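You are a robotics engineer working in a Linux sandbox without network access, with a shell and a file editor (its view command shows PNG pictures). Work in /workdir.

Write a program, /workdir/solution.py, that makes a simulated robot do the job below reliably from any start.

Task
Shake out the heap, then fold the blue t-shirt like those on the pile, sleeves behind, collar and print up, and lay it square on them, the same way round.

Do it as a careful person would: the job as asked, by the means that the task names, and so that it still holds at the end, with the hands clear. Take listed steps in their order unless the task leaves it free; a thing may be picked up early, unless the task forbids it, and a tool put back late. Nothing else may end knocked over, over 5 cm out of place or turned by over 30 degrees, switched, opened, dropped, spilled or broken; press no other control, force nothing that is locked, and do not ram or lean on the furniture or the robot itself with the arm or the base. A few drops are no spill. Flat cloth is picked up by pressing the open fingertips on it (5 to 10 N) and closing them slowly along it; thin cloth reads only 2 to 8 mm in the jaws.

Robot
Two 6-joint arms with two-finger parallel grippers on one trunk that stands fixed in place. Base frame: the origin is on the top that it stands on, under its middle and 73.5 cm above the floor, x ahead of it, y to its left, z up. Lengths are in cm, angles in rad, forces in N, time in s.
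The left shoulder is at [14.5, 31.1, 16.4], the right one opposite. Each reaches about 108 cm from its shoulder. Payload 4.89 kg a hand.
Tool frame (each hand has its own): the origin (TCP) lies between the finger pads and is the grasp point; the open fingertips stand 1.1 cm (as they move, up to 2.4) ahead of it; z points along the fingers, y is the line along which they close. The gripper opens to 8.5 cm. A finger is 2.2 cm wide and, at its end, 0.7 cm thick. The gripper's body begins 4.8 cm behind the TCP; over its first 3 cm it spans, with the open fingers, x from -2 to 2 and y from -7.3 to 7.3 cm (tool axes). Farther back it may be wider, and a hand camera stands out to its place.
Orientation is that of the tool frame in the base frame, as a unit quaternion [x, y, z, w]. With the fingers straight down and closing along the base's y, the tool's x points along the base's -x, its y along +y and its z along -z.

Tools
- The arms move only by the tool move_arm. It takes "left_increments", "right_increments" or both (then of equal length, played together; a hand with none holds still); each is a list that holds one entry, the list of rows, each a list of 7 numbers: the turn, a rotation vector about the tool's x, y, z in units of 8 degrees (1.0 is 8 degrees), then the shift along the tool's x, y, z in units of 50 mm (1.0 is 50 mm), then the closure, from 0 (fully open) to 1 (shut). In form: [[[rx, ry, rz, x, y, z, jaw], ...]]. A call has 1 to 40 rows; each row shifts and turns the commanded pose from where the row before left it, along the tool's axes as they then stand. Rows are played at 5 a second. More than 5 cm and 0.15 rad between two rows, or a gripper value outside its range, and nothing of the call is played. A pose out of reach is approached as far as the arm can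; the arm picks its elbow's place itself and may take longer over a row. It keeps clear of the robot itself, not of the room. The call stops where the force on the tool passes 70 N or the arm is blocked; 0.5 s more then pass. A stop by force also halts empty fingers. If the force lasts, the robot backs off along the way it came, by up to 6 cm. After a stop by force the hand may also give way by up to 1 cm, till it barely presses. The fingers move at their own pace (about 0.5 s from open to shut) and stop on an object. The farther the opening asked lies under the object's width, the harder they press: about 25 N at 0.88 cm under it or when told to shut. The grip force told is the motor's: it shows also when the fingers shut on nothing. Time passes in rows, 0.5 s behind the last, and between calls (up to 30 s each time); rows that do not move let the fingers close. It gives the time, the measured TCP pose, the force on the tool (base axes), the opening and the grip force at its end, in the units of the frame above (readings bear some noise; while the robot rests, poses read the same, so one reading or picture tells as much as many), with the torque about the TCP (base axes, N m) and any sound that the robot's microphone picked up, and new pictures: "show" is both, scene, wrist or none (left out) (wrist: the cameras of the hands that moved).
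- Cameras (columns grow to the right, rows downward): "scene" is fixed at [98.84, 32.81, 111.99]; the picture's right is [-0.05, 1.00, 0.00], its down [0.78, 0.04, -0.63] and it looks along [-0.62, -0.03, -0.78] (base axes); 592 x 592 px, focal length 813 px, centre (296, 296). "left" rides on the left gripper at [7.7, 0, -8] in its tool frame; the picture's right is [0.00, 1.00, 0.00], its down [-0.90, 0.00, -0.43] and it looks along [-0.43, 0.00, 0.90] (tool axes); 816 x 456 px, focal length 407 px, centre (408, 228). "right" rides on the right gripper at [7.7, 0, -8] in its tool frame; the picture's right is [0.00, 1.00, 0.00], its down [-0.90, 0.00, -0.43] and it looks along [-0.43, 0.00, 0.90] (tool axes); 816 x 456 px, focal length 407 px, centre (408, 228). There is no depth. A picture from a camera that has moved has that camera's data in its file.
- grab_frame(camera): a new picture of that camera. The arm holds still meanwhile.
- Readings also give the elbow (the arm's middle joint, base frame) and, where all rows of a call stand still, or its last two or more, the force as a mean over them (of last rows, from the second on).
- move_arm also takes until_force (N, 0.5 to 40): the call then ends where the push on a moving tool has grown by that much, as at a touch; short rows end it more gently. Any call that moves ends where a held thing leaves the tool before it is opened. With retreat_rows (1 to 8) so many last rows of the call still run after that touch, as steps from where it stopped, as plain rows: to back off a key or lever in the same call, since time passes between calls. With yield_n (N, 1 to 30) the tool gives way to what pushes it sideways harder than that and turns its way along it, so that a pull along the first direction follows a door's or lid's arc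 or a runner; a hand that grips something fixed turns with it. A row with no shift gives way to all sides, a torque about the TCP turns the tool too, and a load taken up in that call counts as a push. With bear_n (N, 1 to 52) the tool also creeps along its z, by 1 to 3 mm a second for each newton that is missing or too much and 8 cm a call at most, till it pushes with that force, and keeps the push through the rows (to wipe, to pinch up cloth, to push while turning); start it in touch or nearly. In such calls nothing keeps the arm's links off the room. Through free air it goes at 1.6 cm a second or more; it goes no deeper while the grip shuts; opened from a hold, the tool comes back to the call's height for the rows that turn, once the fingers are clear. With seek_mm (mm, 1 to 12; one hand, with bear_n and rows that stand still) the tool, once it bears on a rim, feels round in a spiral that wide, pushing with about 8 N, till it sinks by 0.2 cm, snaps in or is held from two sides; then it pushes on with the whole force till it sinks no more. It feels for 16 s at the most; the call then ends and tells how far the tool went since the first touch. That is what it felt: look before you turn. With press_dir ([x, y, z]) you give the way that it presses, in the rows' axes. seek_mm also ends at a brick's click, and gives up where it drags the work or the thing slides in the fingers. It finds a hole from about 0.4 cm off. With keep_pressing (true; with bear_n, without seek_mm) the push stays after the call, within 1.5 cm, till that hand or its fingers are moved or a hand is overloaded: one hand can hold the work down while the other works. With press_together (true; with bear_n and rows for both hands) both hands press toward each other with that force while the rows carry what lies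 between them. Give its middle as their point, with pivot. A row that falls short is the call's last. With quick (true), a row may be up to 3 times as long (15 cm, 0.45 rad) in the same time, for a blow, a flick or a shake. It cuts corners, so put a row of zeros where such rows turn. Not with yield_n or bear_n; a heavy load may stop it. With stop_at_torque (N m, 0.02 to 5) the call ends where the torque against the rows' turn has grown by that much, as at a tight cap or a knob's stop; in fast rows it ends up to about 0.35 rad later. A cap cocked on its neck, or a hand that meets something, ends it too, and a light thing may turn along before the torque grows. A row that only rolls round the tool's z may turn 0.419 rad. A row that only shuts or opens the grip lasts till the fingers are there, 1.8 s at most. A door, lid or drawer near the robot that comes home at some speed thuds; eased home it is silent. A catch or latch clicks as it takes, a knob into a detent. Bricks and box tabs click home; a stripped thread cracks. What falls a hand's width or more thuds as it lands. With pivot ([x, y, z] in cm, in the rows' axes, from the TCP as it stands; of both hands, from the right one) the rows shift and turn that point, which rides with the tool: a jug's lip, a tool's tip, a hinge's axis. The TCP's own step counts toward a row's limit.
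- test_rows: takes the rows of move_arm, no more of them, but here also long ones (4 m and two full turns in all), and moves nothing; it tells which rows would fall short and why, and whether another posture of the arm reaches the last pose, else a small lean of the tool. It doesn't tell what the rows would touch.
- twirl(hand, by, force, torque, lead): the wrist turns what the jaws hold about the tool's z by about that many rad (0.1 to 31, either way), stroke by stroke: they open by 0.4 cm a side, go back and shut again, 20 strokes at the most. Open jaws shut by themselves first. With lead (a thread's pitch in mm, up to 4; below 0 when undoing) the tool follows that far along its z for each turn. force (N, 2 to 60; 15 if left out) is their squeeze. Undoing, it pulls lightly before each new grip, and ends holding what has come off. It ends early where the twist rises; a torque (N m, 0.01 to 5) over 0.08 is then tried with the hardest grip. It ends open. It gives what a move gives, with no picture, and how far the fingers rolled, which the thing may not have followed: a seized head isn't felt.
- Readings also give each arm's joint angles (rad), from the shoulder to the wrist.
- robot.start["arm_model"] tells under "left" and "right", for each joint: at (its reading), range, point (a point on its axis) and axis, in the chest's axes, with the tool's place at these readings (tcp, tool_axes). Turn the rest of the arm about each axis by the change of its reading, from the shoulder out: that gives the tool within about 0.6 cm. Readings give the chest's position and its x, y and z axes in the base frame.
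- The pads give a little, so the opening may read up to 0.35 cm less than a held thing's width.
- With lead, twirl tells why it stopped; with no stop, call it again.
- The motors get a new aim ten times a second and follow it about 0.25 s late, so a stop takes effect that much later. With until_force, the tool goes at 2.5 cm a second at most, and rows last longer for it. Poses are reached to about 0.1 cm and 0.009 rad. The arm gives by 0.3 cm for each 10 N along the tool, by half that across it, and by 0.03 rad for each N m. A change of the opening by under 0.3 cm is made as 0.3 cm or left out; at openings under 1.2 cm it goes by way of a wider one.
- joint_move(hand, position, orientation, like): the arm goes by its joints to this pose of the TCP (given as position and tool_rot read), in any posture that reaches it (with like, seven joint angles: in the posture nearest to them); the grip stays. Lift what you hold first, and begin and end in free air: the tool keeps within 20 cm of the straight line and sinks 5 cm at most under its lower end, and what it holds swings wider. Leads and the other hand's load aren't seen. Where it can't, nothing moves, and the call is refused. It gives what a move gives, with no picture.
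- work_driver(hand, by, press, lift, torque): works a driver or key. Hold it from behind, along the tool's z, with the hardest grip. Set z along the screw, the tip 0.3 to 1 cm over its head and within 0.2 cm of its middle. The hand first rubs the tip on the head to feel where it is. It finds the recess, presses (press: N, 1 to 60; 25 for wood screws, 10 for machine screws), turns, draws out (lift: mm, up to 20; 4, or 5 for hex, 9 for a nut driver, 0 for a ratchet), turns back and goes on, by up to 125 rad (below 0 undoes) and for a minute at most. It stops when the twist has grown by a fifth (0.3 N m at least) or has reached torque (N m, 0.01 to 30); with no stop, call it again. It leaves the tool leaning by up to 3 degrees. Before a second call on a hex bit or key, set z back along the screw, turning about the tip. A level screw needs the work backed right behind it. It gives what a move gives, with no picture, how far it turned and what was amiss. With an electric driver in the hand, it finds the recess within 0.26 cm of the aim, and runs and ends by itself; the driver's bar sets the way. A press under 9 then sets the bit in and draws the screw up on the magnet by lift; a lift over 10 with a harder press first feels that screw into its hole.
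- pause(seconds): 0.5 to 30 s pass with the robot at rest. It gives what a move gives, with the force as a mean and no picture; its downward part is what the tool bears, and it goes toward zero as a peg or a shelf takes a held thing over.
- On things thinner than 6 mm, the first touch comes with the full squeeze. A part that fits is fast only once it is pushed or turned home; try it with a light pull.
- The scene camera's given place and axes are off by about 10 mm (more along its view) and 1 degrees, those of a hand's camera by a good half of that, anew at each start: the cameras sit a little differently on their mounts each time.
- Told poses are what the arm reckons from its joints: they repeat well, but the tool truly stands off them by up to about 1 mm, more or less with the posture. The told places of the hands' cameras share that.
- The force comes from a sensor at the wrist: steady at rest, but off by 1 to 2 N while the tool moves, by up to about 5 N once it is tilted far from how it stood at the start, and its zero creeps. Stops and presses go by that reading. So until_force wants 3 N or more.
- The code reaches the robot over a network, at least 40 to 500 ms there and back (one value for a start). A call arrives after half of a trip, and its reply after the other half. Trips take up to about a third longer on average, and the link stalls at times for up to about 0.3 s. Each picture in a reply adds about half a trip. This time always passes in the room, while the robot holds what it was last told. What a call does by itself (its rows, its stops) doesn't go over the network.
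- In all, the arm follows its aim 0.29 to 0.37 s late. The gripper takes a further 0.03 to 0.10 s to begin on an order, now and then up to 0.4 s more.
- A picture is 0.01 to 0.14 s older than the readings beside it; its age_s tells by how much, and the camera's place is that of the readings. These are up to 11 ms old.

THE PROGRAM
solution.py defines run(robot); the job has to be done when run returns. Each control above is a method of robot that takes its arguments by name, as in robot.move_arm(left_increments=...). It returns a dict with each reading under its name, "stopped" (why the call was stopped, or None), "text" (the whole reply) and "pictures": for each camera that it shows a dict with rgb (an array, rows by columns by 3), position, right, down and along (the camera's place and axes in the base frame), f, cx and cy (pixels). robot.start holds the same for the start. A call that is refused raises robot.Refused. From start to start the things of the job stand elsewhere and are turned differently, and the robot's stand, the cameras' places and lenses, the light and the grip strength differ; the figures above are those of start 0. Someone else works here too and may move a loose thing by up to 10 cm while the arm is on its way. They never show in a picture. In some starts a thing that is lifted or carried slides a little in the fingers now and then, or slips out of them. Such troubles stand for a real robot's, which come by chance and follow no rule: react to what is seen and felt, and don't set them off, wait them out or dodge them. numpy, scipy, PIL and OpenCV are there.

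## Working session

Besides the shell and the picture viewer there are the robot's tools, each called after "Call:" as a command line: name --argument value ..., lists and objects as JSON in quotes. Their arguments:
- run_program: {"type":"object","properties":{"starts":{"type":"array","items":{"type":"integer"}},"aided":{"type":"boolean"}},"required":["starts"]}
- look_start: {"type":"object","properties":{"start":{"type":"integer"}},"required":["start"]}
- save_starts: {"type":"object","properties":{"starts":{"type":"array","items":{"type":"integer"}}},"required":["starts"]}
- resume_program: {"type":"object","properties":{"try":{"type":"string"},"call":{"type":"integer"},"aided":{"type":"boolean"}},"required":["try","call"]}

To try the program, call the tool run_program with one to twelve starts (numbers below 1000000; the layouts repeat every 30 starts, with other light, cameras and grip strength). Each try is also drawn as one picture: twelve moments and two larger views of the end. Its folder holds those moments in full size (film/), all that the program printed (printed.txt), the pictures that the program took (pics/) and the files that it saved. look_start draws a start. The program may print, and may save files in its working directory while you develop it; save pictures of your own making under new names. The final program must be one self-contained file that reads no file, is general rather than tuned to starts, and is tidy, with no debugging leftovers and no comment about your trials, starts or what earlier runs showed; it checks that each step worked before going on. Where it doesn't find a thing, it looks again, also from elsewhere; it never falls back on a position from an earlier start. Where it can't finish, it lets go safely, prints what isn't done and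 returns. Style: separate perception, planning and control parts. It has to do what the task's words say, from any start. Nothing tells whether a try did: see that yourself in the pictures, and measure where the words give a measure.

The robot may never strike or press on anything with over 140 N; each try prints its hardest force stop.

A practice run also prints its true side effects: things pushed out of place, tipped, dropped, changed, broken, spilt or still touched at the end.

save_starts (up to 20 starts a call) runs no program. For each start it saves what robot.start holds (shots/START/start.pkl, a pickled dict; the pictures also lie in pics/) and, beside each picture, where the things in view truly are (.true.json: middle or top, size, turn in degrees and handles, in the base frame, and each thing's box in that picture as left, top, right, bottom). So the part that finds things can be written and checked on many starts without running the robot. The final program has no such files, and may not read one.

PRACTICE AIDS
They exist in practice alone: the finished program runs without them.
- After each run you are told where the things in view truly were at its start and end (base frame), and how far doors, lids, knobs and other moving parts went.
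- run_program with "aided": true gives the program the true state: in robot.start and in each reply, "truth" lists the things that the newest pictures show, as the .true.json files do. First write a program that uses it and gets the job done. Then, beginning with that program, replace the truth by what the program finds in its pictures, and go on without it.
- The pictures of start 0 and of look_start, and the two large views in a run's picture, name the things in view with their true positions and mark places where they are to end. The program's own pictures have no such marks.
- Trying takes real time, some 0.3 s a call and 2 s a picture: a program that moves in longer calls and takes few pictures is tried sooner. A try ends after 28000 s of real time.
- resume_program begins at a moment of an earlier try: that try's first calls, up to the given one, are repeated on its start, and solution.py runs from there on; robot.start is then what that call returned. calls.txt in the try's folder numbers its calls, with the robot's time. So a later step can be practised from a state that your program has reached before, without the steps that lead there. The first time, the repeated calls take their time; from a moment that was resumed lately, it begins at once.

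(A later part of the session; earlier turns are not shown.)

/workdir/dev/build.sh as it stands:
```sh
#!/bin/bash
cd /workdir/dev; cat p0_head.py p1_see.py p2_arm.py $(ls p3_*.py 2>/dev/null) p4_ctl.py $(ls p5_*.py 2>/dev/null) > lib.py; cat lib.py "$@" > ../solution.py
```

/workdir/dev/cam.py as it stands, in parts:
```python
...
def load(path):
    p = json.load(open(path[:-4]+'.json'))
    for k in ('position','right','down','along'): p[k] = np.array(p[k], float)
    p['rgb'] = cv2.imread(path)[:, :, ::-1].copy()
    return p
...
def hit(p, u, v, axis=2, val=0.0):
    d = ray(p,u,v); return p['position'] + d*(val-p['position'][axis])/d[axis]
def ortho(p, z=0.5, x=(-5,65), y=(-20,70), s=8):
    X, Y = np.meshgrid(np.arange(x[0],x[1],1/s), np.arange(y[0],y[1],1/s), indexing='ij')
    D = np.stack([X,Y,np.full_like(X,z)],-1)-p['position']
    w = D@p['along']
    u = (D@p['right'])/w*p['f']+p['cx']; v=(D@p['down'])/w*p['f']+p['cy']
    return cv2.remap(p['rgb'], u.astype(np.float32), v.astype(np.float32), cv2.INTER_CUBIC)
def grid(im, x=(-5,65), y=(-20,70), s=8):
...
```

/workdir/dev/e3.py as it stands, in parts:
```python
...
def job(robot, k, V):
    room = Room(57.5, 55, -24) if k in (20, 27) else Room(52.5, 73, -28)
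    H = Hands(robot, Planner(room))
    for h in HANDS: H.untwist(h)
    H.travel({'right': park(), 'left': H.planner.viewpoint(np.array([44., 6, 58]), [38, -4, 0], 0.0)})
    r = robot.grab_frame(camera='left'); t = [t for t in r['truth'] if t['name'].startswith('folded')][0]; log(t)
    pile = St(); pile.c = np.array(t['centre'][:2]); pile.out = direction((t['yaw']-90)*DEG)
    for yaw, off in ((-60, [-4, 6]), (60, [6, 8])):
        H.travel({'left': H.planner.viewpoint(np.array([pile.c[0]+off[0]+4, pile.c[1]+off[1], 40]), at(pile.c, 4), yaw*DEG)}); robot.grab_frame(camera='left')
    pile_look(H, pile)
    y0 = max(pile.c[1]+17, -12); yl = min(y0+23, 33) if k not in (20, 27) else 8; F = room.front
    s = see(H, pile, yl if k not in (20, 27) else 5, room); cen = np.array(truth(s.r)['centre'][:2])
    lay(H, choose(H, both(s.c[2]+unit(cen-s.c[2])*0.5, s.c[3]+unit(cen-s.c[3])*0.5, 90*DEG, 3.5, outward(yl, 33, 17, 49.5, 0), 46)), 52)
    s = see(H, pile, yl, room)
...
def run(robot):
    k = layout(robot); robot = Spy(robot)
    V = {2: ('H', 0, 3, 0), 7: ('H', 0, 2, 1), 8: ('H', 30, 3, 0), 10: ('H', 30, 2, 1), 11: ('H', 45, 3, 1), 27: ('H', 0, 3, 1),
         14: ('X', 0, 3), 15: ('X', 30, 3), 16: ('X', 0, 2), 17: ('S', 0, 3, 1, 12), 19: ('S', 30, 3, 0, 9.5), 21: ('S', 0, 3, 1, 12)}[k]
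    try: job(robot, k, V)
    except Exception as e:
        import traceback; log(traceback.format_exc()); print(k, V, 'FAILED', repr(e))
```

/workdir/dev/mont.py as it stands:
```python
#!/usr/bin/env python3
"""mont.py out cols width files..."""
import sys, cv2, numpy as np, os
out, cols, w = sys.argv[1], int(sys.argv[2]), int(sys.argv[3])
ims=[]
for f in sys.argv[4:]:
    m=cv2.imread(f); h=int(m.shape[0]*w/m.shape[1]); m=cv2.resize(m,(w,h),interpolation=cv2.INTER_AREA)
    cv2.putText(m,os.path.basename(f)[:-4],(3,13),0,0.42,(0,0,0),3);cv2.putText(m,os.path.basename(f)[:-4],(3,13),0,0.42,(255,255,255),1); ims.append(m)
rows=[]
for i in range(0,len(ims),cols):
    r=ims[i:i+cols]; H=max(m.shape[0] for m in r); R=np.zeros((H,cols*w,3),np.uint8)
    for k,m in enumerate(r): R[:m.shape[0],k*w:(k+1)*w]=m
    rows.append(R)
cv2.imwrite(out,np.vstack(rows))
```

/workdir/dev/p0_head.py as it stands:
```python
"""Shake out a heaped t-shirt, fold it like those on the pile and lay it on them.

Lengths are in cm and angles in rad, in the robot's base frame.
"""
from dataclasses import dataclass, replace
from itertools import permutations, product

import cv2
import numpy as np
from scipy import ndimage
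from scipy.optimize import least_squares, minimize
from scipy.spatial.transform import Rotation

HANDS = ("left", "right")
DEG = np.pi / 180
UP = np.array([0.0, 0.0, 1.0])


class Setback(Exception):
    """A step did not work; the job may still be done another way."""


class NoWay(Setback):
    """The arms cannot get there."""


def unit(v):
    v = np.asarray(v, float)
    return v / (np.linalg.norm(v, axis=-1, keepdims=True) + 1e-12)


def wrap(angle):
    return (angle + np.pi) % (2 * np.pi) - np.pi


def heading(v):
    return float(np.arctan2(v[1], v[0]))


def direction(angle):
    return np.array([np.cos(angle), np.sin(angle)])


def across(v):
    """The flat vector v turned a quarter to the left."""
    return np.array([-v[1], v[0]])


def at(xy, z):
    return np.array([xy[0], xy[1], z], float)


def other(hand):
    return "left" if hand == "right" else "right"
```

Call:
run_program --starts '[2,7,8,10,11,27,14,15,16,17,19,21]' --aided true

```text
start 2: the program ran to its end; ended at 3 s after 2 calls; force stops 0; side effects: none; picture: runs/014_start2/film.png
truly, at the start (base frame, cm): blue t-shirt middle [22.7, 24.9, 3.0], its own corners (two of the hem, then the upper outer ends) [[23.5, 17.8, 0.2], [22.9, 23.3, 0.1], [32.9, 28.5, 0.1], [15.2, 18.9, 0.1]], the middle of its top edge [25.4, 33.5, 0.4], 20% lying open; folded blue t-shirt middle [28.5, -9.3, 3.7], turned 81.0 degrees; folded blue t-shirt middle [27.5, -9.0, 1.6], turned 78.0 degrees; small grey board middle [27.9, -9.6, 0.3], turned 80.0 degrees
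truly, at the end (base frame, cm): blue t-shirt middle [22.7, 24.9, 3.0], its own corners (two of the hem, then the upper outer ends) [[23.5, 17.8, 0.2], [22.9, 23.3, 0.1], [32.9, 28.5, 0.1], [15.2, 18.9, 0.1]], the middle of its top edge [25.4, 33.5, 0.4], 20% lying open
2 ('H', 0, 3, 0) FAILED IndexError('list index out of range')

start 7: the program ran to its end; ended at 4 s after 2 calls; force stops 0; side effects: none; picture: runs/014_start7/film.png
truly, at the start (base frame, cm): blue t-shirt middle [22.7, 24.9, 3.0], its own corners (two of the hem, then the upper outer ends) [[23.5, 17.8, 0.2], [22.9, 23.3, 0.1], [32.9, 28.5, 0.1], [15.2, 18.9, 0.1]], the middle of its top edge [25.4, 33.5, 0.4], 20% lying open; folded blue t-shirt middle [31.7, -25.7, 3.7], turned 76.0 degrees; folded blue t-shirt middle [30.7, -25.7, 1.6], turned 73.0 degrees; small grey board middle [31.0, -26.0, 0.3], turned 75.0 degrees
truly, at the end (base frame, cm): blue t-shirt middle [22.7, 24.9, 3.0], its own corners (two of the hem, then the upper outer ends) [[23.5, 17.8, 0.2], [22.9, 23.3, 0.1], [32.9, 28.5, 0.1], [15.2, 18.9, 0.1]], the middle of its top edge [25.4, 33.5, 0.4], 20% lying open
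7 ('H', 0, 2, 1) FAILED IndexError('list index out of range')

start 8: the program ran to its end; ended at 3 s after 2 calls; force stops 0; side effects: none; picture: runs/014_start8/film.png
truly, at the start (base frame, cm): blue t-shirt middle [22.7, 24.9, 3.0], its own corners (two of the hem, then the upper outer ends) [[23.5, 17.8, 0.2], [22.9, 23.3, 0.1], [32.9, 28.5, 0.1], [15.2, 18.9, 0.1]], the middle of its top edge [25.4, 33.5, 0.4], 20% lying open; folded blue t-shirt middle [30.8, -24.3, 3.7], turned 78.0 degrees; folded blue t-shirt middle [29.8, -24.2, 1.6], turned 75.0 degrees; small grey board middle [30.2, -24.6, 0.3], turned 77.0 degrees
truly, at the end (base frame, cm): blue t-shirt middle [22.7, 24.9, 3.0], its own corners (two of the hem, then the upper outer ends) [[23.5, 17.8, 0.2], [22.9, 23.3, 0.1], [32.9, 28.5, 0.1], [15.2, 18.9, 0.1]], the middle of its top edge [25.4, 33.5, 0.4], 20% lying open
8 ('H', 30, 3, 0) FAILED IndexError('list index out of range')

start 10: the program ran to its end; ended at 3 s after 2 calls; force stops 0; side effects: none; picture: runs/014_start10/film.png
truly, at the start (base frame, cm): blue t-shirt middle [22.7, 24.9, 3.0], its own corners (two of the hem, then the upper outer ends) [[23.5, 17.8, 0.2], [22.9, 23.3, 0.1], [32.9, 28.5, 0.1], [15.2, 18.9, 0.1]], the middle of its top edge [25.4, 33.5, 0.4], 20% lying open; folded blue t-shirt middle [31.9, -12.0, 3.7], turned 89.0 degrees; folded blue t-shirt middle [30.9, -12.2, 1.6], turned 86.0 degrees; small grey board middle [31.4, -12.4, 0.3], turned 87.0 degrees
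truly, at the end (base frame, cm): blue t-shirt middle [22.7, 24.9, 3.0], its own corners (two of the hem, then the upper outer ends) [[23.5, 17.8, 0.2], [22.9, 23.3, 0.1], [32.9, 28.5, 0.1], [15.2, 18.9, 0.1]], the middle of its top edge [25.4, 33.5, 0.4], 20% lying open
10 ('H', 30, 2, 1) FAILED IndexError('list index out of range')

start 11: the program ran to its end; ended at 3 s after 2 calls; force stops 0; side effects: none; picture: runs/014_start11/film.png
truly, at the start (base frame, cm): blue t-shirt middle [22.7, 24.9, 3.0], its own corners (two of the hem, then the upper outer ends) [[23.5, 17.8, 0.2], [22.9, 23.3, 0.1], [32.9, 28.5, 0.1], [15.2, 18.9, 0.1]], the middle of its top edge [25.4, 33.5, 0.4], 20% lying open; folded blue t-shirt middle [31.8, -21.8, 3.7], turned 95.0 degrees; folded blue t-shirt middle [30.6, -22.5, 1.6], turned 92.0 degrees; small grey board middle [31.3, -22.3, 0.3], turned 94.0 degrees
truly, at the end (base frame, cm): blue t-shirt middle [22.7, 24.9, 3.0], its own corners (two of the hem, then the upper outer ends) [[23.5, 17.8, 0.2], [22.9, 23.3, 0.1], [32.9, 28.5, 0.1], [15.2, 18.9, 0.1]], the middle of its top edge [25.4, 33.5, 0.4], 20% lying open
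11 ('H', 45, 3, 1) FAILED IndexError('list index out of range')

start 27: the program ran to its end; ended at 3 s after 2 calls; force stops 0; side effects: none; picture: runs/014_start27/film.png
truly, at the start (base frame, cm): blue t-shirt middle [27.7, 4.9, 3.0], its own corners (two of the hem, then the upper outer ends) [[28.5, -2.2, 0.2], [27.9, 3.3, 0.1], [37.9, 8.5, 0.1], [20.2, -1.1, 0.1]], the middle of its top edge [30.4, 13.5, 0.4], 20% lying open; folded blue t-shirt middle [35.0, -41.3, 3.7], turned 120.0 degrees; folded blue t-shirt middle [34.4, -41.8, 1.6], turned 117.0 degrees; small grey board middle [34.8, -42.0, 0.3], turned 119.0 degrees
truly, at the end (base frame, cm): blue t-shirt middle [27.7, 4.9, 3.0], its own corners (two of the hem, then the upper outer ends) [[28.5, -2.2, 0.2], [27.9, 3.3, 0.1], [37.9, 8.5, 0.1], [20.2, -1.1, 0.1]], the middle of its top edge [30.4, 13.5, 0.4], 20% lying open
27 ('H', 0, 3, 1) FAILED IndexError('list index out of range')

start 14: the program ran to its end; ended at 3 s after 2 calls; force stops 0; side effects: none; picture: runs/014_start14/film.png
truly, at the start (base frame, cm): blue t-shirt middle [22.7, 24.9, 3.0], its own corners (two of the hem, then the upper outer ends) [[23.5, 17.8, 0.2], [22.9, 23.3, 0.1], [32.9, 28.5, 0.1], [15.2, 18.9, 0.1]], the middle of its top edge [25.4, 33.5, 0.4], 20% lying open; folded blue t-shirt middle [30.4, -22.5, 3.7], turned 100.0 degrees; folded blue t-shirt middle [29.4, -23.7, 1.6], turned 98.0 degrees; small grey board middle [30.0, -23.1, 0.3], turned 99.0 degrees
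truly, at the end (base frame, cm): blue t-shirt middle [22.7, 24.9, 3.0], its own corners (two of the hem, then the upper outer ends) [[23.5, 17.8, 0.2], [22.9, 23.3, 0.1], [32.9, 28.5, 0.1], [15.2, 18.9, 0.1]], the middle of its top edge [25.4, 33.5, 0.4], 20% lying open
14 ('X', 0, 3) FAILED IndexError('list index out of range')

start 15: the program ran to its end; ended at 2 s after 2 calls; force stops 0; side effects: none; picture: runs/014_start15/film.png
truly, at the start (base frame, cm): blue t-shirt middle [22.7, 24.9, 3.0], its own corners (two of the hem, then the upper outer ends) [[23.5, 17.8, 0.2], [22.9, 23.3, 0.1], [32.9, 28.5, 0.1], [15.2, 18.9, 0.1]], the middle of its top edge [25.4, 33.5, 0.4], 20% lying open; folded blue t-shirt middle [28.9, -13.1, 3.7], turned 109.0 degrees; folded blue t-shirt middle [28.0, -14.1, 1.6], turned 107.0 degrees; small grey board middle [28.5, -13.7, 0.3], turned 108.0 degrees
truly, at the end (base frame, cm): blue t-shirt middle [22.7, 24.9, 3.0], its own corners (two of the hem, then the upper outer ends) [[23.5, 17.8, 0.2], [22.9, 23.3, 0.1], [32.9, 28.5, 0.1], [15.2, 18.9, 0.1]], the middle of its top edge [25.4, 33.5, 0.4], 20% lying open
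15 ('X', 30, 3) FAILED IndexError('list index out of range')

start 16: the program ran to its end; ended at 3 s after 2 calls; force stops 0; side effects: none; picture: runs/014_start16/film.png
truly, at the start (base frame, cm): blue t-shirt middle [22.7, 24.9, 3.0], its own corners (two of the hem, then the upper outer ends) [[23.5, 17.8, 0.2], [22.9, 23.3, 0.1], [32.9, 28.5, 0.1], [15.2, 18.9, 0.1]], the middle of its top edge [25.4, 33.5, 0.4], 20% lying open; folded blue t-shirt middle [32.6, -24.1, 3.7], turned 112.0 degrees; folded blue t-shirt middle [31.8, -24.9, 1.6], turned 109.0 degrees; small grey board middle [32.3, -24.7, 0.3], turned 111.0 degrees
truly, at the end (base frame, cm): blue t-shirt middle [22.7, 24.9, 3.0], its own corners (two of the hem, then the upper outer ends) [[23.5, 17.8, 0.2], [22.9, 23.3, 0.1], [32.9, 28.5, 0.1], [15.2, 18.9, 0.1]], the middle of its top edge [25.4, 33.5, 0.4], 20% lying open
16 ('X', 0, 2) FAILED IndexError('list index out of range')

start 17: the program ran to its end; ended at 3 s after 2 calls; force stops 0; side effects: none; picture: runs/014_start17/film.png
truly, at the start (base frame, cm): blue t-shirt middle [22.7, 24.9, 3.0], its own corners (two of the hem, then the upper outer ends) [[23.5, 17.8, 0.2], [22.9, 23.3, 0.1], [32.9, 28.5, 0.1], [15.2, 18.9, 0.1]], the middle of its top edge [25.4, 33.5, 0.4], 20% lying open; folded blue t-shirt middle [35.1, -23.5, 3.7], turned 80.0 degrees; folded blue t-shirt middle [34.1, -23.3, 1.6], turned 77.0 degrees; small grey board middle [34.5, -23.9, 0.3], turned 79.0 degrees
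truly, at the end (base frame, cm): blue t-shirt middle [22.7, 24.9, 3.0], its own corners (two of the hem, then the upper outer ends) [[23.5, 17.8, 0.2], [22.9, 23.3, 0.1], [32.9, 28.5, 0.1], [15.2, 18.9, 0.1]], the middle of its top edge [25.4, 33.5, 0.4], 20% lying open
17 ('S', 0, 3, 1, 12) FAILED IndexError('list index out of range')

start 19: the program ran to its end; ended at 3 s after 2 calls; force stops 0; side effects: none; picture: runs/014_start19/film.png
truly, at the start (base frame, cm): blue t-shirt middle [22.7, 24.9, 3.0], its own corners (two of the hem, then the upper outer ends) [[23.5, 17.8, 0.2], [22.9, 23.3, 0.1], [32.9, 28.5, 0.1], [15.2, 18.9, 0.1]], the middle of its top edge [25.4, 33.5, 0.4], 20% lying open; folded blue t-shirt middle [31.1, -24.2, 3.7], turned 112.0 degrees; folded blue t-shirt middle [30.3, -25.0, 1.6], turned 109.0 degrees; small grey board middle [30.8, -24.9, 0.3], turned 111.0 degrees
truly, at the end (base frame, cm): blue t-shirt middle [22.7, 24.9, 3.0], its own corners (two of the hem, then the upper outer ends) [[23.5, 17.8, 0.2], [22.9, 23.3, 0.1], [32.9, 28.5, 0.1], [15.2, 18.9, 0.1]], the middle of its top edge [25.4, 33.5, 0.4], 20% lying open
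19 ('S', 30, 3, 0, 9.5) FAILED IndexError('list index out of range')

start 21: the program ran to its end; ended at 3 s after 2 calls; force stops 0; side effects: none; picture: runs/014_start21/film.png
truly, at the start (base frame, cm): blue t-shirt middle [22.7, 24.9, 3.0], its own corners (two of the hem, then the upper outer ends) [[23.5, 17.8, 0.2], [22.9, 23.3, 0.1], [32.9, 28.5, 0.1], [15.2, 18.9, 0.1]], the middle of its top edge [25.4, 33.5, 0.4], 20% lying open
truly, at the end (base frame, cm): blue t-shirt middle [22.7, 24.9, 3.0], its own corners (two of the hem, then the upper outer ends) [[23.5, 17.8, 0.2], [22.9, 23.3, 0.1], [32.9, 28.5, 0.1], [15.2, 18.9, 0.1]], the middle of its top edge [25.4, 33.5, 0.4], 20% lying open
21 ('S', 0, 3, 1, 12) FAILED IndexError('list index out of range')
```

```bash
cd /workdir; python3 dev/mont.py /tmp/a.png 3 500 runs/014_start{2,7,27,21,10,16}/pics/00[1-9]_left.png; cut -c1-250 runs/014_start2/log.txt | head -5; cat runs/014_start2/pics/00[1-9]_left.json
```

```text
#1 move_arm 8 ['quick'] t=3.1 wall=5 | [46.4, 4.1, 47.3] F[0.2, -0.6, 0.8] w8.5 g0.1 | [44.1, -44.9, 50.3] F[0.4, -0.4, -0.3] w3.46 g0.1
      own [[23.5, 17.8, 0.2], [22.9, 23.3, 0.1], [32.9, 28.5, 0.1], [15.2, 18.9, 0.1]] neck [25.4, 33.5, 0.4] open 0.2 top 9.8
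#2 grab_frame 0 ['camera'] t=None wall=7
      own [[23.5, 17.8, 0.2], [22.9, 23.3, 0.1], [32.9, 28.5, 0.1], [15.2, 18.9, 0.1]] neck [25.4, 33.5, 0.4] open 0.2 top 9.8
Traceback (most recent call last):
{"position": [43.94, 5.94, 58.01], "right": [-0.0001, 0.9851, -0.1717], "down": [0.995, -0.0169, -0.0976], "along": [-0.0991, -0.1709, -0.9803], "f": 407.0, "cx": 408.0, "cy": 228.0, "age_s": 0.039}
```

View /tmp/a.png

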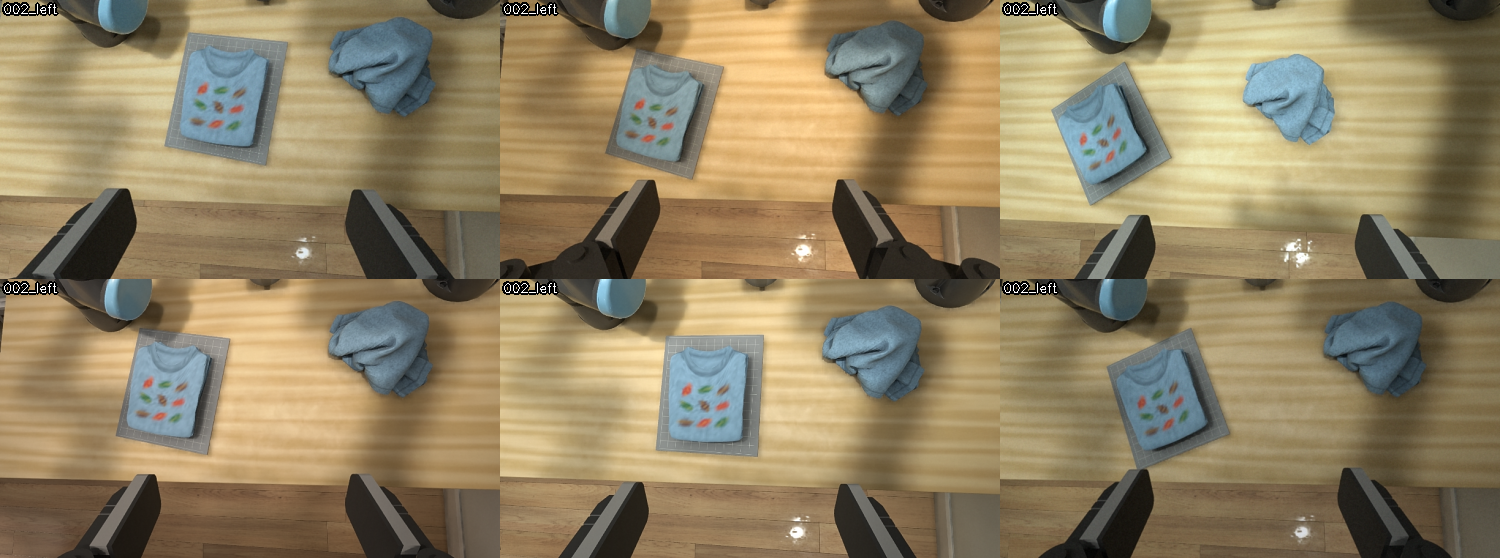

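```bash
cd /workdir/dev; grep -l "folded" ../shots/{13,22,24,25}/pics/*.true.json; python3 - <<'E'
s=open('e3.py').read()
s=s.replace("t = [t for t in r['truth'] if t['name'].startswith('folded')][0]","t = [t for t in robot.start['truth'] if t['name'].startswith('folded')][0]").replace("21: ('S'","22: ('S'")
open('e3.py','w').write(s)
E
./build.sh dbg.py ehelp.py e3.py; python3 - <<'E'
import pickle,numpy as np
from scipy.spatial.transform import Rotation as R
for k in range(0,30,3):
    s=pickle.load(open(f'/workdir/shots/{k}/start.pkl','rb')); p=s['pictures']['left']; r=R.from_quat(s['left_tool_rot']).inv()
    print(k, r.apply(np.array(p['position'])-s['left_position']).round(2), r.apply(p['along']).round(3), r.apply(p['right']).round(3), p['f'],p['cx'],p['cy'],p['rgb'].shape)
E
```

```text
../shots/13/pics/000_left.true.json
../shots/13/pics/000_right.true.json
../shots/13/pics/000_scene.true.json
../shots/22/pics/000_left.true.json
../shots/22/pics/000_right.true.json
../shots/22/pics/000_scene.true.json
../shots/24/pics/000_left.true.json
../shots/24/pics/000_right.true.json
../shots/24/pics/000_scene.true.json
../shots/25/pics/000_left.true.json
../shots/25/pics/000_right.true.json
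../shots/25/pics/000_scene.true.json
0 [ 7.66 -0.01 -8.03] [-0.43  -0.     0.903] [-0.  1.  0.] 407.0 408.0 228.0 (456, 816, 3)
3 [ 7.69  0.01 -8.02] [-0.43   0.001  0.903] [-0.     1.    -0.001] 407.0 408.0 228.0 (456, 816, 3)
6 [ 7.64  0.06 -8.02] [-0.431  0.     0.902] [-0.  1. -0.] 407.0 408.0 228.0 (456, 816, 3)
9 [ 7.67 -0.03 -8.02] [-0.429  0.002  0.903] [ 0.     1.    -0.002] 407.0 408.0 228.0 (456, 816, 3)
12 [ 7.63 -0.03 -8.02] [-0.429  0.002  0.903] [ 0.002  1.    -0.001] 407.0 408.0 228.0 (456, 816, 3)
15 [ 7.67  0.02 -8.04] [-0.431 -0.     0.902] [-0.  1.  0.] 407.0 408.0 228.0 (456, 816, 3)
18 [ 7.71 -0.01 -8.  ] [-0.431 -0.001  0.902] [-0.001  1.     0.   ] 407.0 408.0 228.0 (456, 816, 3)
21 [ 7.73 -0.01 -8.  ] [-0.43   0.002  0.903] [ 0.     1.    -0.002] 407.0 408.0 228.0 (456, 816, 3)
24 [ 7.71 -0.04 -8.  ] [-0.432 -0.     0.902] [0.    1.    0.001] 407.0 408.0 228.0 (456, 816, 3)
27 [ 7.73  0.05 -8.  ] [-0.432 -0.001  0.902] [0.001 1.    0.001] 407.0 408.0 228.0 (456, 816, 3)
```

Call:
run_program --starts '[2,7,8,10,11,27,14,15,16,17,19,22]' --aided true

```text
start 2: the program ran to its end; ended at 122 s after 49 calls; force stops 0; side effects: none; picture: runs/015_start2/film.png
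truly, at the start (base frame, cm): blue t-shirt middle [22.7, 24.9, 3.0], its own corners (two of the hem, then the upper outer ends) [[23.5, 17.8, 0.2], [22.9, 23.3, 0.1], [32.9, 28.5, 0.1], [15.2, 18.9, 0.1]], the middle of its top edge [25.4, 33.5, 0.4], 20% lying open; folded blue t-shirt middle [28.5, -9.3, 3.7], turned 81.0 degrees; folded blue t-shirt middle [27.5, -9.0, 1.6], turned 78.0 degrees; small grey board middle [27.9, -9.6, 0.3], turned 80.0 degrees
truly, at the end (base frame, cm): blue t-shirt middle [34.5, -10.0, 5.9], its own corners (two of the hem, then the upper outer ends) [[37.2, -18.5, 4.9], [42.2, -8.4, 0.8], [26.0, -4.5, 5.7], [31.9, -12.9, 5.0]], the middle of its top edge [20.3, -9.6, 5.1], 29% lying open; folded blue t-shirt middle [28.5, -9.3, 3.7], turned 81.0 degrees; folded blue t-shirt middle [27.5, -9.0, 1.6], turned 78.0 degrees; small grey board middle [27.9, -9.6, 0.3], turned 80.0 degrees
2 ('H', 0, 3, 0) {'name': 'blue t-shirt', 'centre': [34.5, -10.0, 5.9], 'corners': [[46.6, -7.7, 2.8], [23.0, -1.7, 7.5], [18.8, -18.5, 5.6], [39.1, -19.6, 5.7]], 'top_z': 10.0, 'own_corners': [[37.2, -18.5, 4.9], [42.2, -8.4, 0.8], [26.0, -4.5, 5.7], [31.9, -12.9, 5.0]], 'lies_open': 0.29, 'neck': [20.3, -9.6, 5.1]}

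start 7: the program ran to its end; ended at 124 s after 41 calls; force stops 0; side effects: stamped tee is still touched; picture: runs/015_start7/film.png
truly, at the start (base frame, cm): blue t-shirt middle [22.7, 24.9, 3.0], its own corners (two of the hem, then the upper outer ends) [[23.5, 17.8, 0.2], [22.9, 23.3, 0.1], [32.9, 28.5, 0.1], [15.2, 18.9, 0.1]], the middle of its top edge [25.4, 33.5, 0.4], 20% lying open; folded blue t-shirt middle [31.7, -25.7, 3.7], turned 76.0 degrees; folded blue t-shirt middle [30.7, -25.7, 1.6], turned 73.0 degrees; small grey board middle [31.0, -26.0, 0.3], turned 75.0 degrees
truly, at the end (base frame, cm): blue t-shirt middle [38.2, 11.8, 0.7], its own corners (two of the hem, then the upper outer ends) [[27.1, 28.5, 0.2], [25.6, -2.4, 0.9], [39.7, -5.5, 0.1], [37.0, 24.3, 3.2]], the middle of its top edge [28.5, 11.3, 0.8], 50% lying open
7 ('H', 0, 2, 1) FAILED Setback('a pinch came up empty')

start 8: the program ran to its end; ended at 139 s after 49 calls; force stops 0; side effects: none; picture: runs/015_start8/film.png
truly, at the start (base frame, cm): blue t-shirt middle [22.7, 24.9, 3.0], its own corners (two of the hem, then the upper outer ends) [[23.5, 17.8, 0.2], [22.9, 23.3, 0.1], [32.9, 28.5, 0.1], [15.2, 18.9, 0.1]], the middle of its top edge [25.4, 33.5, 0.4], 20% lying open; folded blue t-shirt middle [30.8, -24.3, 3.7], turned 78.0 degrees; folded blue t-shirt middle [29.8, -24.2, 1.6], turned 75.0 degrees; small grey board middle [30.2, -24.6, 0.3], turned 77.0 degrees
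truly, at the end (base frame, cm): blue t-shirt middle [31.0, -25.7, 6.0], its own corners (two of the hem, then the upper outer ends) [[19.6, -21.2, 4.9], [19.6, -33.0, 0.8], [33.3, -25.1, 6.2], [31.0, -25.5, 4.9]], the middle of its top edge [22.7, -22.6, 6.6], 30% lying open; folded blue t-shirt middle [30.6, -23.9, 3.7], turned 79.0 degrees; folded blue t-shirt middle [29.8, -24.1, 1.6], turned 76.0 degrees; small grey board middle [30.2, -24.6, 0.3], turned 77.0 degrees
8 ('H', 30, 3, 0) {'name': 'blue t-shirt', 'centre': [31.0, -25.7, 6.0], 'corners': [[42.2, -19.2, 5.9], [19.4, -15.8, 6.3], [17.9, -32.6, 2.8], [38.1, -36.8, 5.9]], 'top_z': 8.9, 'own_corners': [[19.6, -21.2, 4.9], [19.6, -33.0, 0.8], [33.3, -25.1, 6.2], [31.0, -25.5, 4.9]], 'lies_open': 0.3, 'neck': [22.7, -22.6, 6.6]}

start 10: the program ran to its end; ended at 116 s after 49 calls; force stops 0; side effects: none; picture: runs/015_start10/film.png
truly, at the start (base frame, cm): blue t-shirt middle [22.7, 24.9, 3.0], its own corners (two of the hem, then the upper outer ends) [[23.5, 17.8, 0.2], [22.9, 23.3, 0.1], [32.9, 28.5, 0.1], [15.2, 18.9, 0.1]], the middle of its top edge [25.4, 33.5, 0.4], 20% lying open; folded blue t-shirt middle [31.9, -12.0, 3.7], turned 89.0 degrees; folded blue t-shirt middle [30.9, -12.2, 1.6], turned 86.0 degrees; small grey board middle [31.4, -12.4, 0.3], turned 87.0 degrees
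truly, at the end (base frame, cm): blue t-shirt middle [33.8, -12.9, 6.5], its own corners (two of the hem, then the upper outer ends) [[24.2, -18.3, 4.9], [20.8, -17.9, 4.5], [29.5, -19.0, 6.7], [41.1, -13.9, 4.9]], the middle of its top edge [28.8, -7.0, 7.8], 29% lying open; folded blue t-shirt middle [31.9, -12.0, 3.7], turned 89.0 degrees; folded blue t-shirt middle [30.9, -12.2, 1.6], turned 86.0 degrees; small grey board middle [31.4, -12.4, 0.3], turned 87.0 degrees
10 ('H', 30, 2, 1) {'name': 'blue t-shirt', 'centre': [33.8, -12.9, 6.5], 'corners': [[41.4, -21.4, 6.1], [42.6, -4.9, 6.8], [17.7, -9.0, 2.5], [20.2, -21.8, 4.0]], 'top_z': 9.6, 'own_corners': [[24.2, -18.3, 4.9], [20.8, -17.9, 4.5], [29.5, -19.0, 6.7], [41.1, -13.9, 4.9]], 'lies_open': 0.29, 'neck': [28.8, -7.0, 7.8]}

start 11: the program ran to its end; ended at 140 s after 49 calls; force stops 0; side effects: none; picture: runs/015_start11/film.png
truly, at the start (base frame, cm): blue t-shirt middle [22.7, 24.9, 3.0], its own corners (two of the hem, then the upper outer ends) [[23.5, 17.8, 0.2], [22.9, 23.3, 0.1], [32.9, 28.5, 0.1], [15.2, 18.9, 0.1]], the middle of its top edge [25.4, 33.5, 0.4], 20% lying open; folded blue t-shirt middle [31.8, -21.8, 3.7], turned 95.0 degrees; folded blue t-shirt middle [30.6, -22.5, 1.6], turned 92.0 degrees; small grey board middle [31.3, -22.3, 0.3], turned 94.0 degrees
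truly, at the end (base frame, cm): blue t-shirt middle [36.5, -21.9, 5.9], its own corners (two of the hem, then the upper outer ends) [[41.3, -31.8, 3.8], [45.8, -15.7, 0.2], [31.6, -20.6, 7.1], [34.1, -23.6, 5.3]], the middle of its top edge [24.0, -23.8, 5.2], 31% lying open; folded blue t-shirt middle [31.8, -21.8, 3.7], turned 95.0 degrees; folded blue t-shirt middle [30.6, -22.5, 1.6], turned 92.0 degrees; small grey board middle [31.3, -22.3, 0.3], turned 94.0 degrees
11 ('H', 45, 3, 1) {'name': 'blue t-shirt', 'centre': [36.5, -21.9, 5.9], 'corners': [[45.5, -31.8, 2.6], [48.1, -13.1, 2.2], [23.0, -16.1, 6.7], [25.2, -33.2, 5.9]], 'top_z': 10.4, 'own_corners': [[41.3, -31.8, 3.8], [45.8, -15.7, 0.2], [31.6, -20.6, 7.1], [34.1, -23.6, 5.3]], 'lies_open': 0.31, 'neck': [24.0, -23.8, 5.2]}

start 27: the program ran to its end; ended at 50 s after 21 calls; force stops 0; side effects: none; picture: runs/015_start27/film.png
truly, at the start (base frame, cm): blue t-shirt middle [27.7, 4.9, 3.0], its own corners (two of the hem, then the upper outer ends) [[28.5, -2.2, 0.2], [27.9, 3.3, 0.1], [37.9, 8.5, 0.1], [20.2, -1.1, 0.1]], the middle of its top edge [30.4, 13.5, 0.4], 20% lying open; folded blue t-shirt middle [35.0, -41.3, 3.7], turned 120.0 degrees; folded blue t-shirt middle [34.4, -41.8, 1.6], turned 117.0 degrees; small grey board middle [34.8, -42.0, 0.3], turned 119.0 degrees
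truly, at the end (base frame, cm): blue t-shirt middle [44.5, 9.8, 1.9], its own corners (two of the hem, then the upper outer ends) [[39.1, 15.4, 0.2], [43.0, 17.8, 1.2], [49.3, 26.8, 0.1], [47.5, -13.0, 0.9]], the middle of its top edge [38.3, 8.5, 2.0], 31% lying open; folded blue t-shirt middle [35.0, -41.3, 3.7], turned 120.0 degrees; folded blue t-shirt middle [34.4, -41.8, 1.6], turned 117.0 degrees; small grey board middle [34.8, -42.0, 0.3], turned 119.0 degrees
27 ('H', 0, 3, 1) FAILED NoWay('no hold of 0')

start 14: the program ran to its end; ended at 99 s after 40 calls; force stops 0; side effects: none; picture: runs/015_start14/film.png
truly, at the start (base frame, cm): blue t-shirt middle [22.7, 24.9, 3.0], its own corners (two of the hem, then the upper outer ends) [[23.5, 17.8, 0.2], [22.9, 23.3, 0.1], [32.9, 28.5, 0.1], [15.2, 18.9, 0.1]], the middle of its top edge [25.4, 33.5, 0.4], 20% lying open; folded blue t-shirt middle [30.4, -22.5, 3.7], turned 100.0 degrees; folded blue t-shirt middle [29.4, -23.7, 1.6], turned 98.0 degrees; small grey board middle [30.0, -23.1, 0.3], turned 99.0 degrees
truly, at the end (base frame, cm): blue t-shirt middle [33.9, 15.4, 0.9], its own corners (two of the hem, then the upper outer ends) [[41.6, -0.8, 0.2], [42.5, 27.4, 0.1], [22.2, 35.1, 0.1], [22.0, -0.9, 0.6]], the middle of its top edge [34.8, 15.9, 0.6], 56% lying open; folded blue t-shirt middle [30.4, -22.5, 3.7], turned 100.0 degrees; folded blue t-shirt middle [29.4, -23.7, 1.6], turned 98.0 degrees
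14 ('X', 0, 3) FAILED NoWay('no hold of 0')

start 15: the program ran to its end; ended at 97 s after 40 calls; force stops 0; side effects: none; picture: runs/015_start15/film.png
truly, at the start (base frame, cm): blue t-shirt middle [22.7, 24.9, 3.0], its own corners (two of the hem, then the upper outer ends) [[23.5, 17.8, 0.2], [22.9, 23.3, 0.1], [32.9, 28.5, 0.1], [15.2, 18.9, 0.1]], the middle of its top edge [25.4, 33.5, 0.4], 20% lying open; folded blue t-shirt middle [28.9, -13.1, 3.7], turned 109.0 degrees; folded blue t-shirt middle [28.0, -14.1, 1.6], turned 107.0 degrees; small grey board middle [28.5, -13.7, 0.3], turned 108.0 degrees
truly, at the end (base frame, cm): blue t-shirt middle [33.4, 23.9, 0.8], its own corners (two of the hem, then the upper outer ends) [[45.5, 7.6, 0.2], [42.9, 38.2, 0.2], [22.5, 40.6, 0.6], [26.8, 2.3, 0.1]], the middle of its top edge [35.5, 25.3, 0.2], 57% lying open; folded blue t-shirt middle [28.9, -13.1, 3.7], turned 109.0 degrees; folded blue t-shirt middle [28.0, -14.1, 1.6], turned 107.0 degrees
15 ('X', 30, 3) FAILED NoWay('no hold of 0')

start 16: the program ran to its end; ended at 107 s after 43 calls; force stops 0; side effects: stamped tee is still touched; picture: runs/015_start16/film.png
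truly, at the start (base frame, cm): blue t-shirt middle [22.7, 24.9, 3.0], its own corners (two of the hem, then the upper outer ends) [[23.5, 17.8, 0.2], [22.9, 23.3, 0.1], [32.9, 28.5, 0.1], [15.2, 18.9, 0.1]], the middle of its top edge [25.4, 33.5, 0.4], 20% lying open; folded blue t-shirt middle [32.6, -24.1, 3.7], turned 112.0 degrees; folded blue t-shirt middle [31.8, -24.9, 1.6], turned 109.0 degrees; small grey board middle [32.3, -24.7, 0.3], turned 111.0 degrees
truly, at the end (base frame, cm): blue t-shirt middle [34.9, 12.9, 0.8], its own corners (two of the hem, then the upper outer ends) [[39.7, -2.2, 1.3], [40.3, 25.4, 0.1], [28.7, 27.9, 3.3], [23.8, -6.6, 0.8]], the middle of its top edge [30.9, 14.0, 0.2], 57% lying open; folded blue t-shirt middle [32.6, -24.1, 3.7], turned 112.0 degrees; small grey board middle [32.3, -24.7, 0.3], turned 111.0 degrees; folded blue t-shirt middle [31.8, -24.9, 1.6], turned 109.0 degrees
16 ('X', 0, 2) FAILED Setback('a pinch came up empty')

start 17: the program ran to its end; ended at 143 s after 50 calls; force stops 0; side effects: none; picture: runs/015_start17/film.png
truly, at the start (base frame, cm): blue t-shirt middle [22.7, 24.9, 3.0], its own corners (two of the hem, then the upper outer ends) [[23.5, 17.8, 0.2], [22.9, 23.3, 0.1], [32.9, 28.5, 0.1], [15.2, 18.9, 0.1]], the middle of its top edge [25.4, 33.5, 0.4], 20% lying open; folded blue t-shirt middle [35.1, -23.5, 3.7], turned 80.0 degrees; folded blue t-shirt middle [34.1, -23.3, 1.6], turned 77.0 degrees; small grey board middle [34.5, -23.9, 0.3], turned 79.0 degrees
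truly, at the end (base frame, cm): blue t-shirt middle [38.1, -24.3, 6.5], its own corners (two of the hem, then the upper outer ends) [[36.4, -16.6, 4.9], [47.1, -32.7, 1.5], [34.3, -24.8, 6.9], [35.4, -21.0, 4.9]], the middle of its top edge [25.9, -20.8, 5.5], 27% lying open; folded blue t-shirt middle [35.1, -23.5, 3.7], turned 80.0 degrees; folded blue t-shirt middle [34.1, -23.3, 1.6], turned 77.0 degrees; small grey board middle [34.5, -23.9, 0.3], turned 79.0 degrees
17 ('S', 0, 3, 1, 12) {'name': 'blue t-shirt', 'centre': [38.1, -24.3, 6.5], 'corners': [[44.7, -15.3, 6.4], [30.1, -12.5, 5.8], [27.2, -29.4, 7.8], [48.4, -35.1, 1.6]], 'top_z': 10.5, 'own_corners': [[36.4, -16.6, 4.9], [47.1, -32.7, 1.5], [34.3, -24.8, 6.9], [35.4, -21.0, 4.9]], 'lies_open': 0.27, 'neck': [25.9, -20.8, 5.5]}

start 19: the program ran to its end; ended at 137 s after 50 calls; force stops 0; side effects: none; picture: runs/015_start19/film.png
truly, at the start (base frame, cm): blue t-shirt middle [22.7, 24.9, 3.0], its own corners (two of the hem, then the upper outer ends) [[23.5, 17.8, 0.2], [22.9, 23.3, 0.1], [32.9, 28.5, 0.1], [15.2, 18.9, 0.1]], the middle of its top edge [25.4, 33.5, 0.4], 20% lying open; folded blue t-shirt middle [31.1, -24.2, 3.7], turned 112.0 degrees; folded blue t-shirt middle [30.3, -25.0, 1.6], turned 109.0 degrees; small grey board middle [30.8, -24.9, 0.3], turned 111.0 degrees
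truly, at the end (base frame, cm): blue t-shirt middle [31.7, -21.4, 6.1], its own corners (two of the hem, then the upper outer ends) [[35.8, -6.6, 0.5], [34.0, -26.4, 4.9], [34.8, -13.5, 5.3], [22.3, -24.1, 5.4]], the middle of its top edge [26.6, -26.0, 7.9], 29% lying open; folded blue t-shirt middle [31.1, -24.2, 3.7], turned 112.0 degrees; folded blue t-shirt middle [30.3, -25.0, 1.6], turned 109.0 degrees; small grey board middle [30.8, -24.9, 0.3], turned 111.0 degrees
19 ('S', 30, 3, 0, 9.5) {'name': 'blue t-shirt', 'centre': [31.7, -21.4, 6.1], 'corners': [[43.2, -25.6, 6.0], [35.8, -6.6, 0.5], [19.3, -23.0, 4.9], [24.9, -34.2, 6.6]], 'top_z': 10.1, 'own_corners': [[35.8, -6.6, 0.5], [34.0, -26.4, 4.9], [34.8, -13.5, 5.3], [22.3, -24.1, 5.4]], 'lies_open': 0.29, 'neck': [26.6, -26.0, 7.9]}

start 22: the program ran to its end; ended at 86 s after 33 calls; force stops 0; side effects: stamped tee is still touched; picture: runs/015_start22/film.png
truly, at the start (base frame, cm): blue t-shirt middle [22.7, 24.9, 3.0], its own corners (two of the hem, then the upper outer ends) [[23.5, 17.8, 0.2], [22.9, 23.3, 0.1], [32.9, 28.5, 0.1], [15.2, 18.9, 0.1]], the middle of its top edge [25.4, 33.5, 0.4], 20% lying open; folded blue t-shirt middle [33.4, -12.0, 3.7], turned 84.0 degrees; small grey board middle [32.9, -12.4, 0.3], turned 82.0 degrees
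truly, at the end (base frame, cm): blue t-shirt middle [39.7, 27.1, -0.6], its own corners (two of the hem, then the upper outer ends) [[55.2, 38.3, -10.6], [55.3, 10.6, -7.2], [27.8, 6.0, 1.6], [35.5, 47.5, 0.6]], the middle of its top edge [20.7, 28.4, 1.0], 73% lying open; folded blue t-shirt middle [33.4, -12.0, 3.7], turned 84.0 degrees; folded blue t-shirt middle [32.4, -11.6, 1.6], turned 81.0 degrees; small grey board middle [32.9, -12.4, 0.3], turned 82.0 degrees
22 ('S', 0, 3, 1, 12) FAILED Setback('a pinch came up empty')
```

```bash
cd /workdir
cat > dev/seq.py <<'E'
#!/usr/bin/env python3
"""seq.py out run scale first n starts... : top views of the left camera's pictures, a row per start; centred on the camera's aim"""
import sys,os,glob; sys.path.insert(0,os.path.dirname(__file__))
from cam import *
out,run,s,first,n=sys.argv[1],sys.argv[2],int(sys.argv[3]),int(sys.argv[4]),int(sys.argv[5]); x=(8,60)
rows=[]
for k in sys.argv[6:]:
    fs=sorted(glob.glob(f'/workdir/runs/{run}_start{k}/pics/*_left.png'))[first:first+n]; ims=[]
    for f in fs:
        p=load(f); c=int(round(hit(p,p['cx'],p['cy'])[1])); y=(c-31,c+31)
        m=grid(ortho(p,0.5,x,y,s),x,y,s); t=k+' '+os.path.basename(f)[:3]
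        cv2.putText(m,t,(20,24),0,0.5,(0,0,0),3);cv2.putText(m,t,(20,24),0,0.5,(255,255,255),1); ims.append(m)
    while len(ims)<n: ims.append(np.zeros((52*s,62*s,3),np.uint8))
    rows.append(np.hstack(ims))
cv2.imwrite(out,np.vstack(rows)[:,:,::-1])
E
python3 dev/seq.py /tmp/a.png 015 5 6 4 2 7 8 10 11; python3 dev/seq.py /tmp/b.png 015 5 6 4 14 15 16 17 19 22
```

```text
(no output)
```

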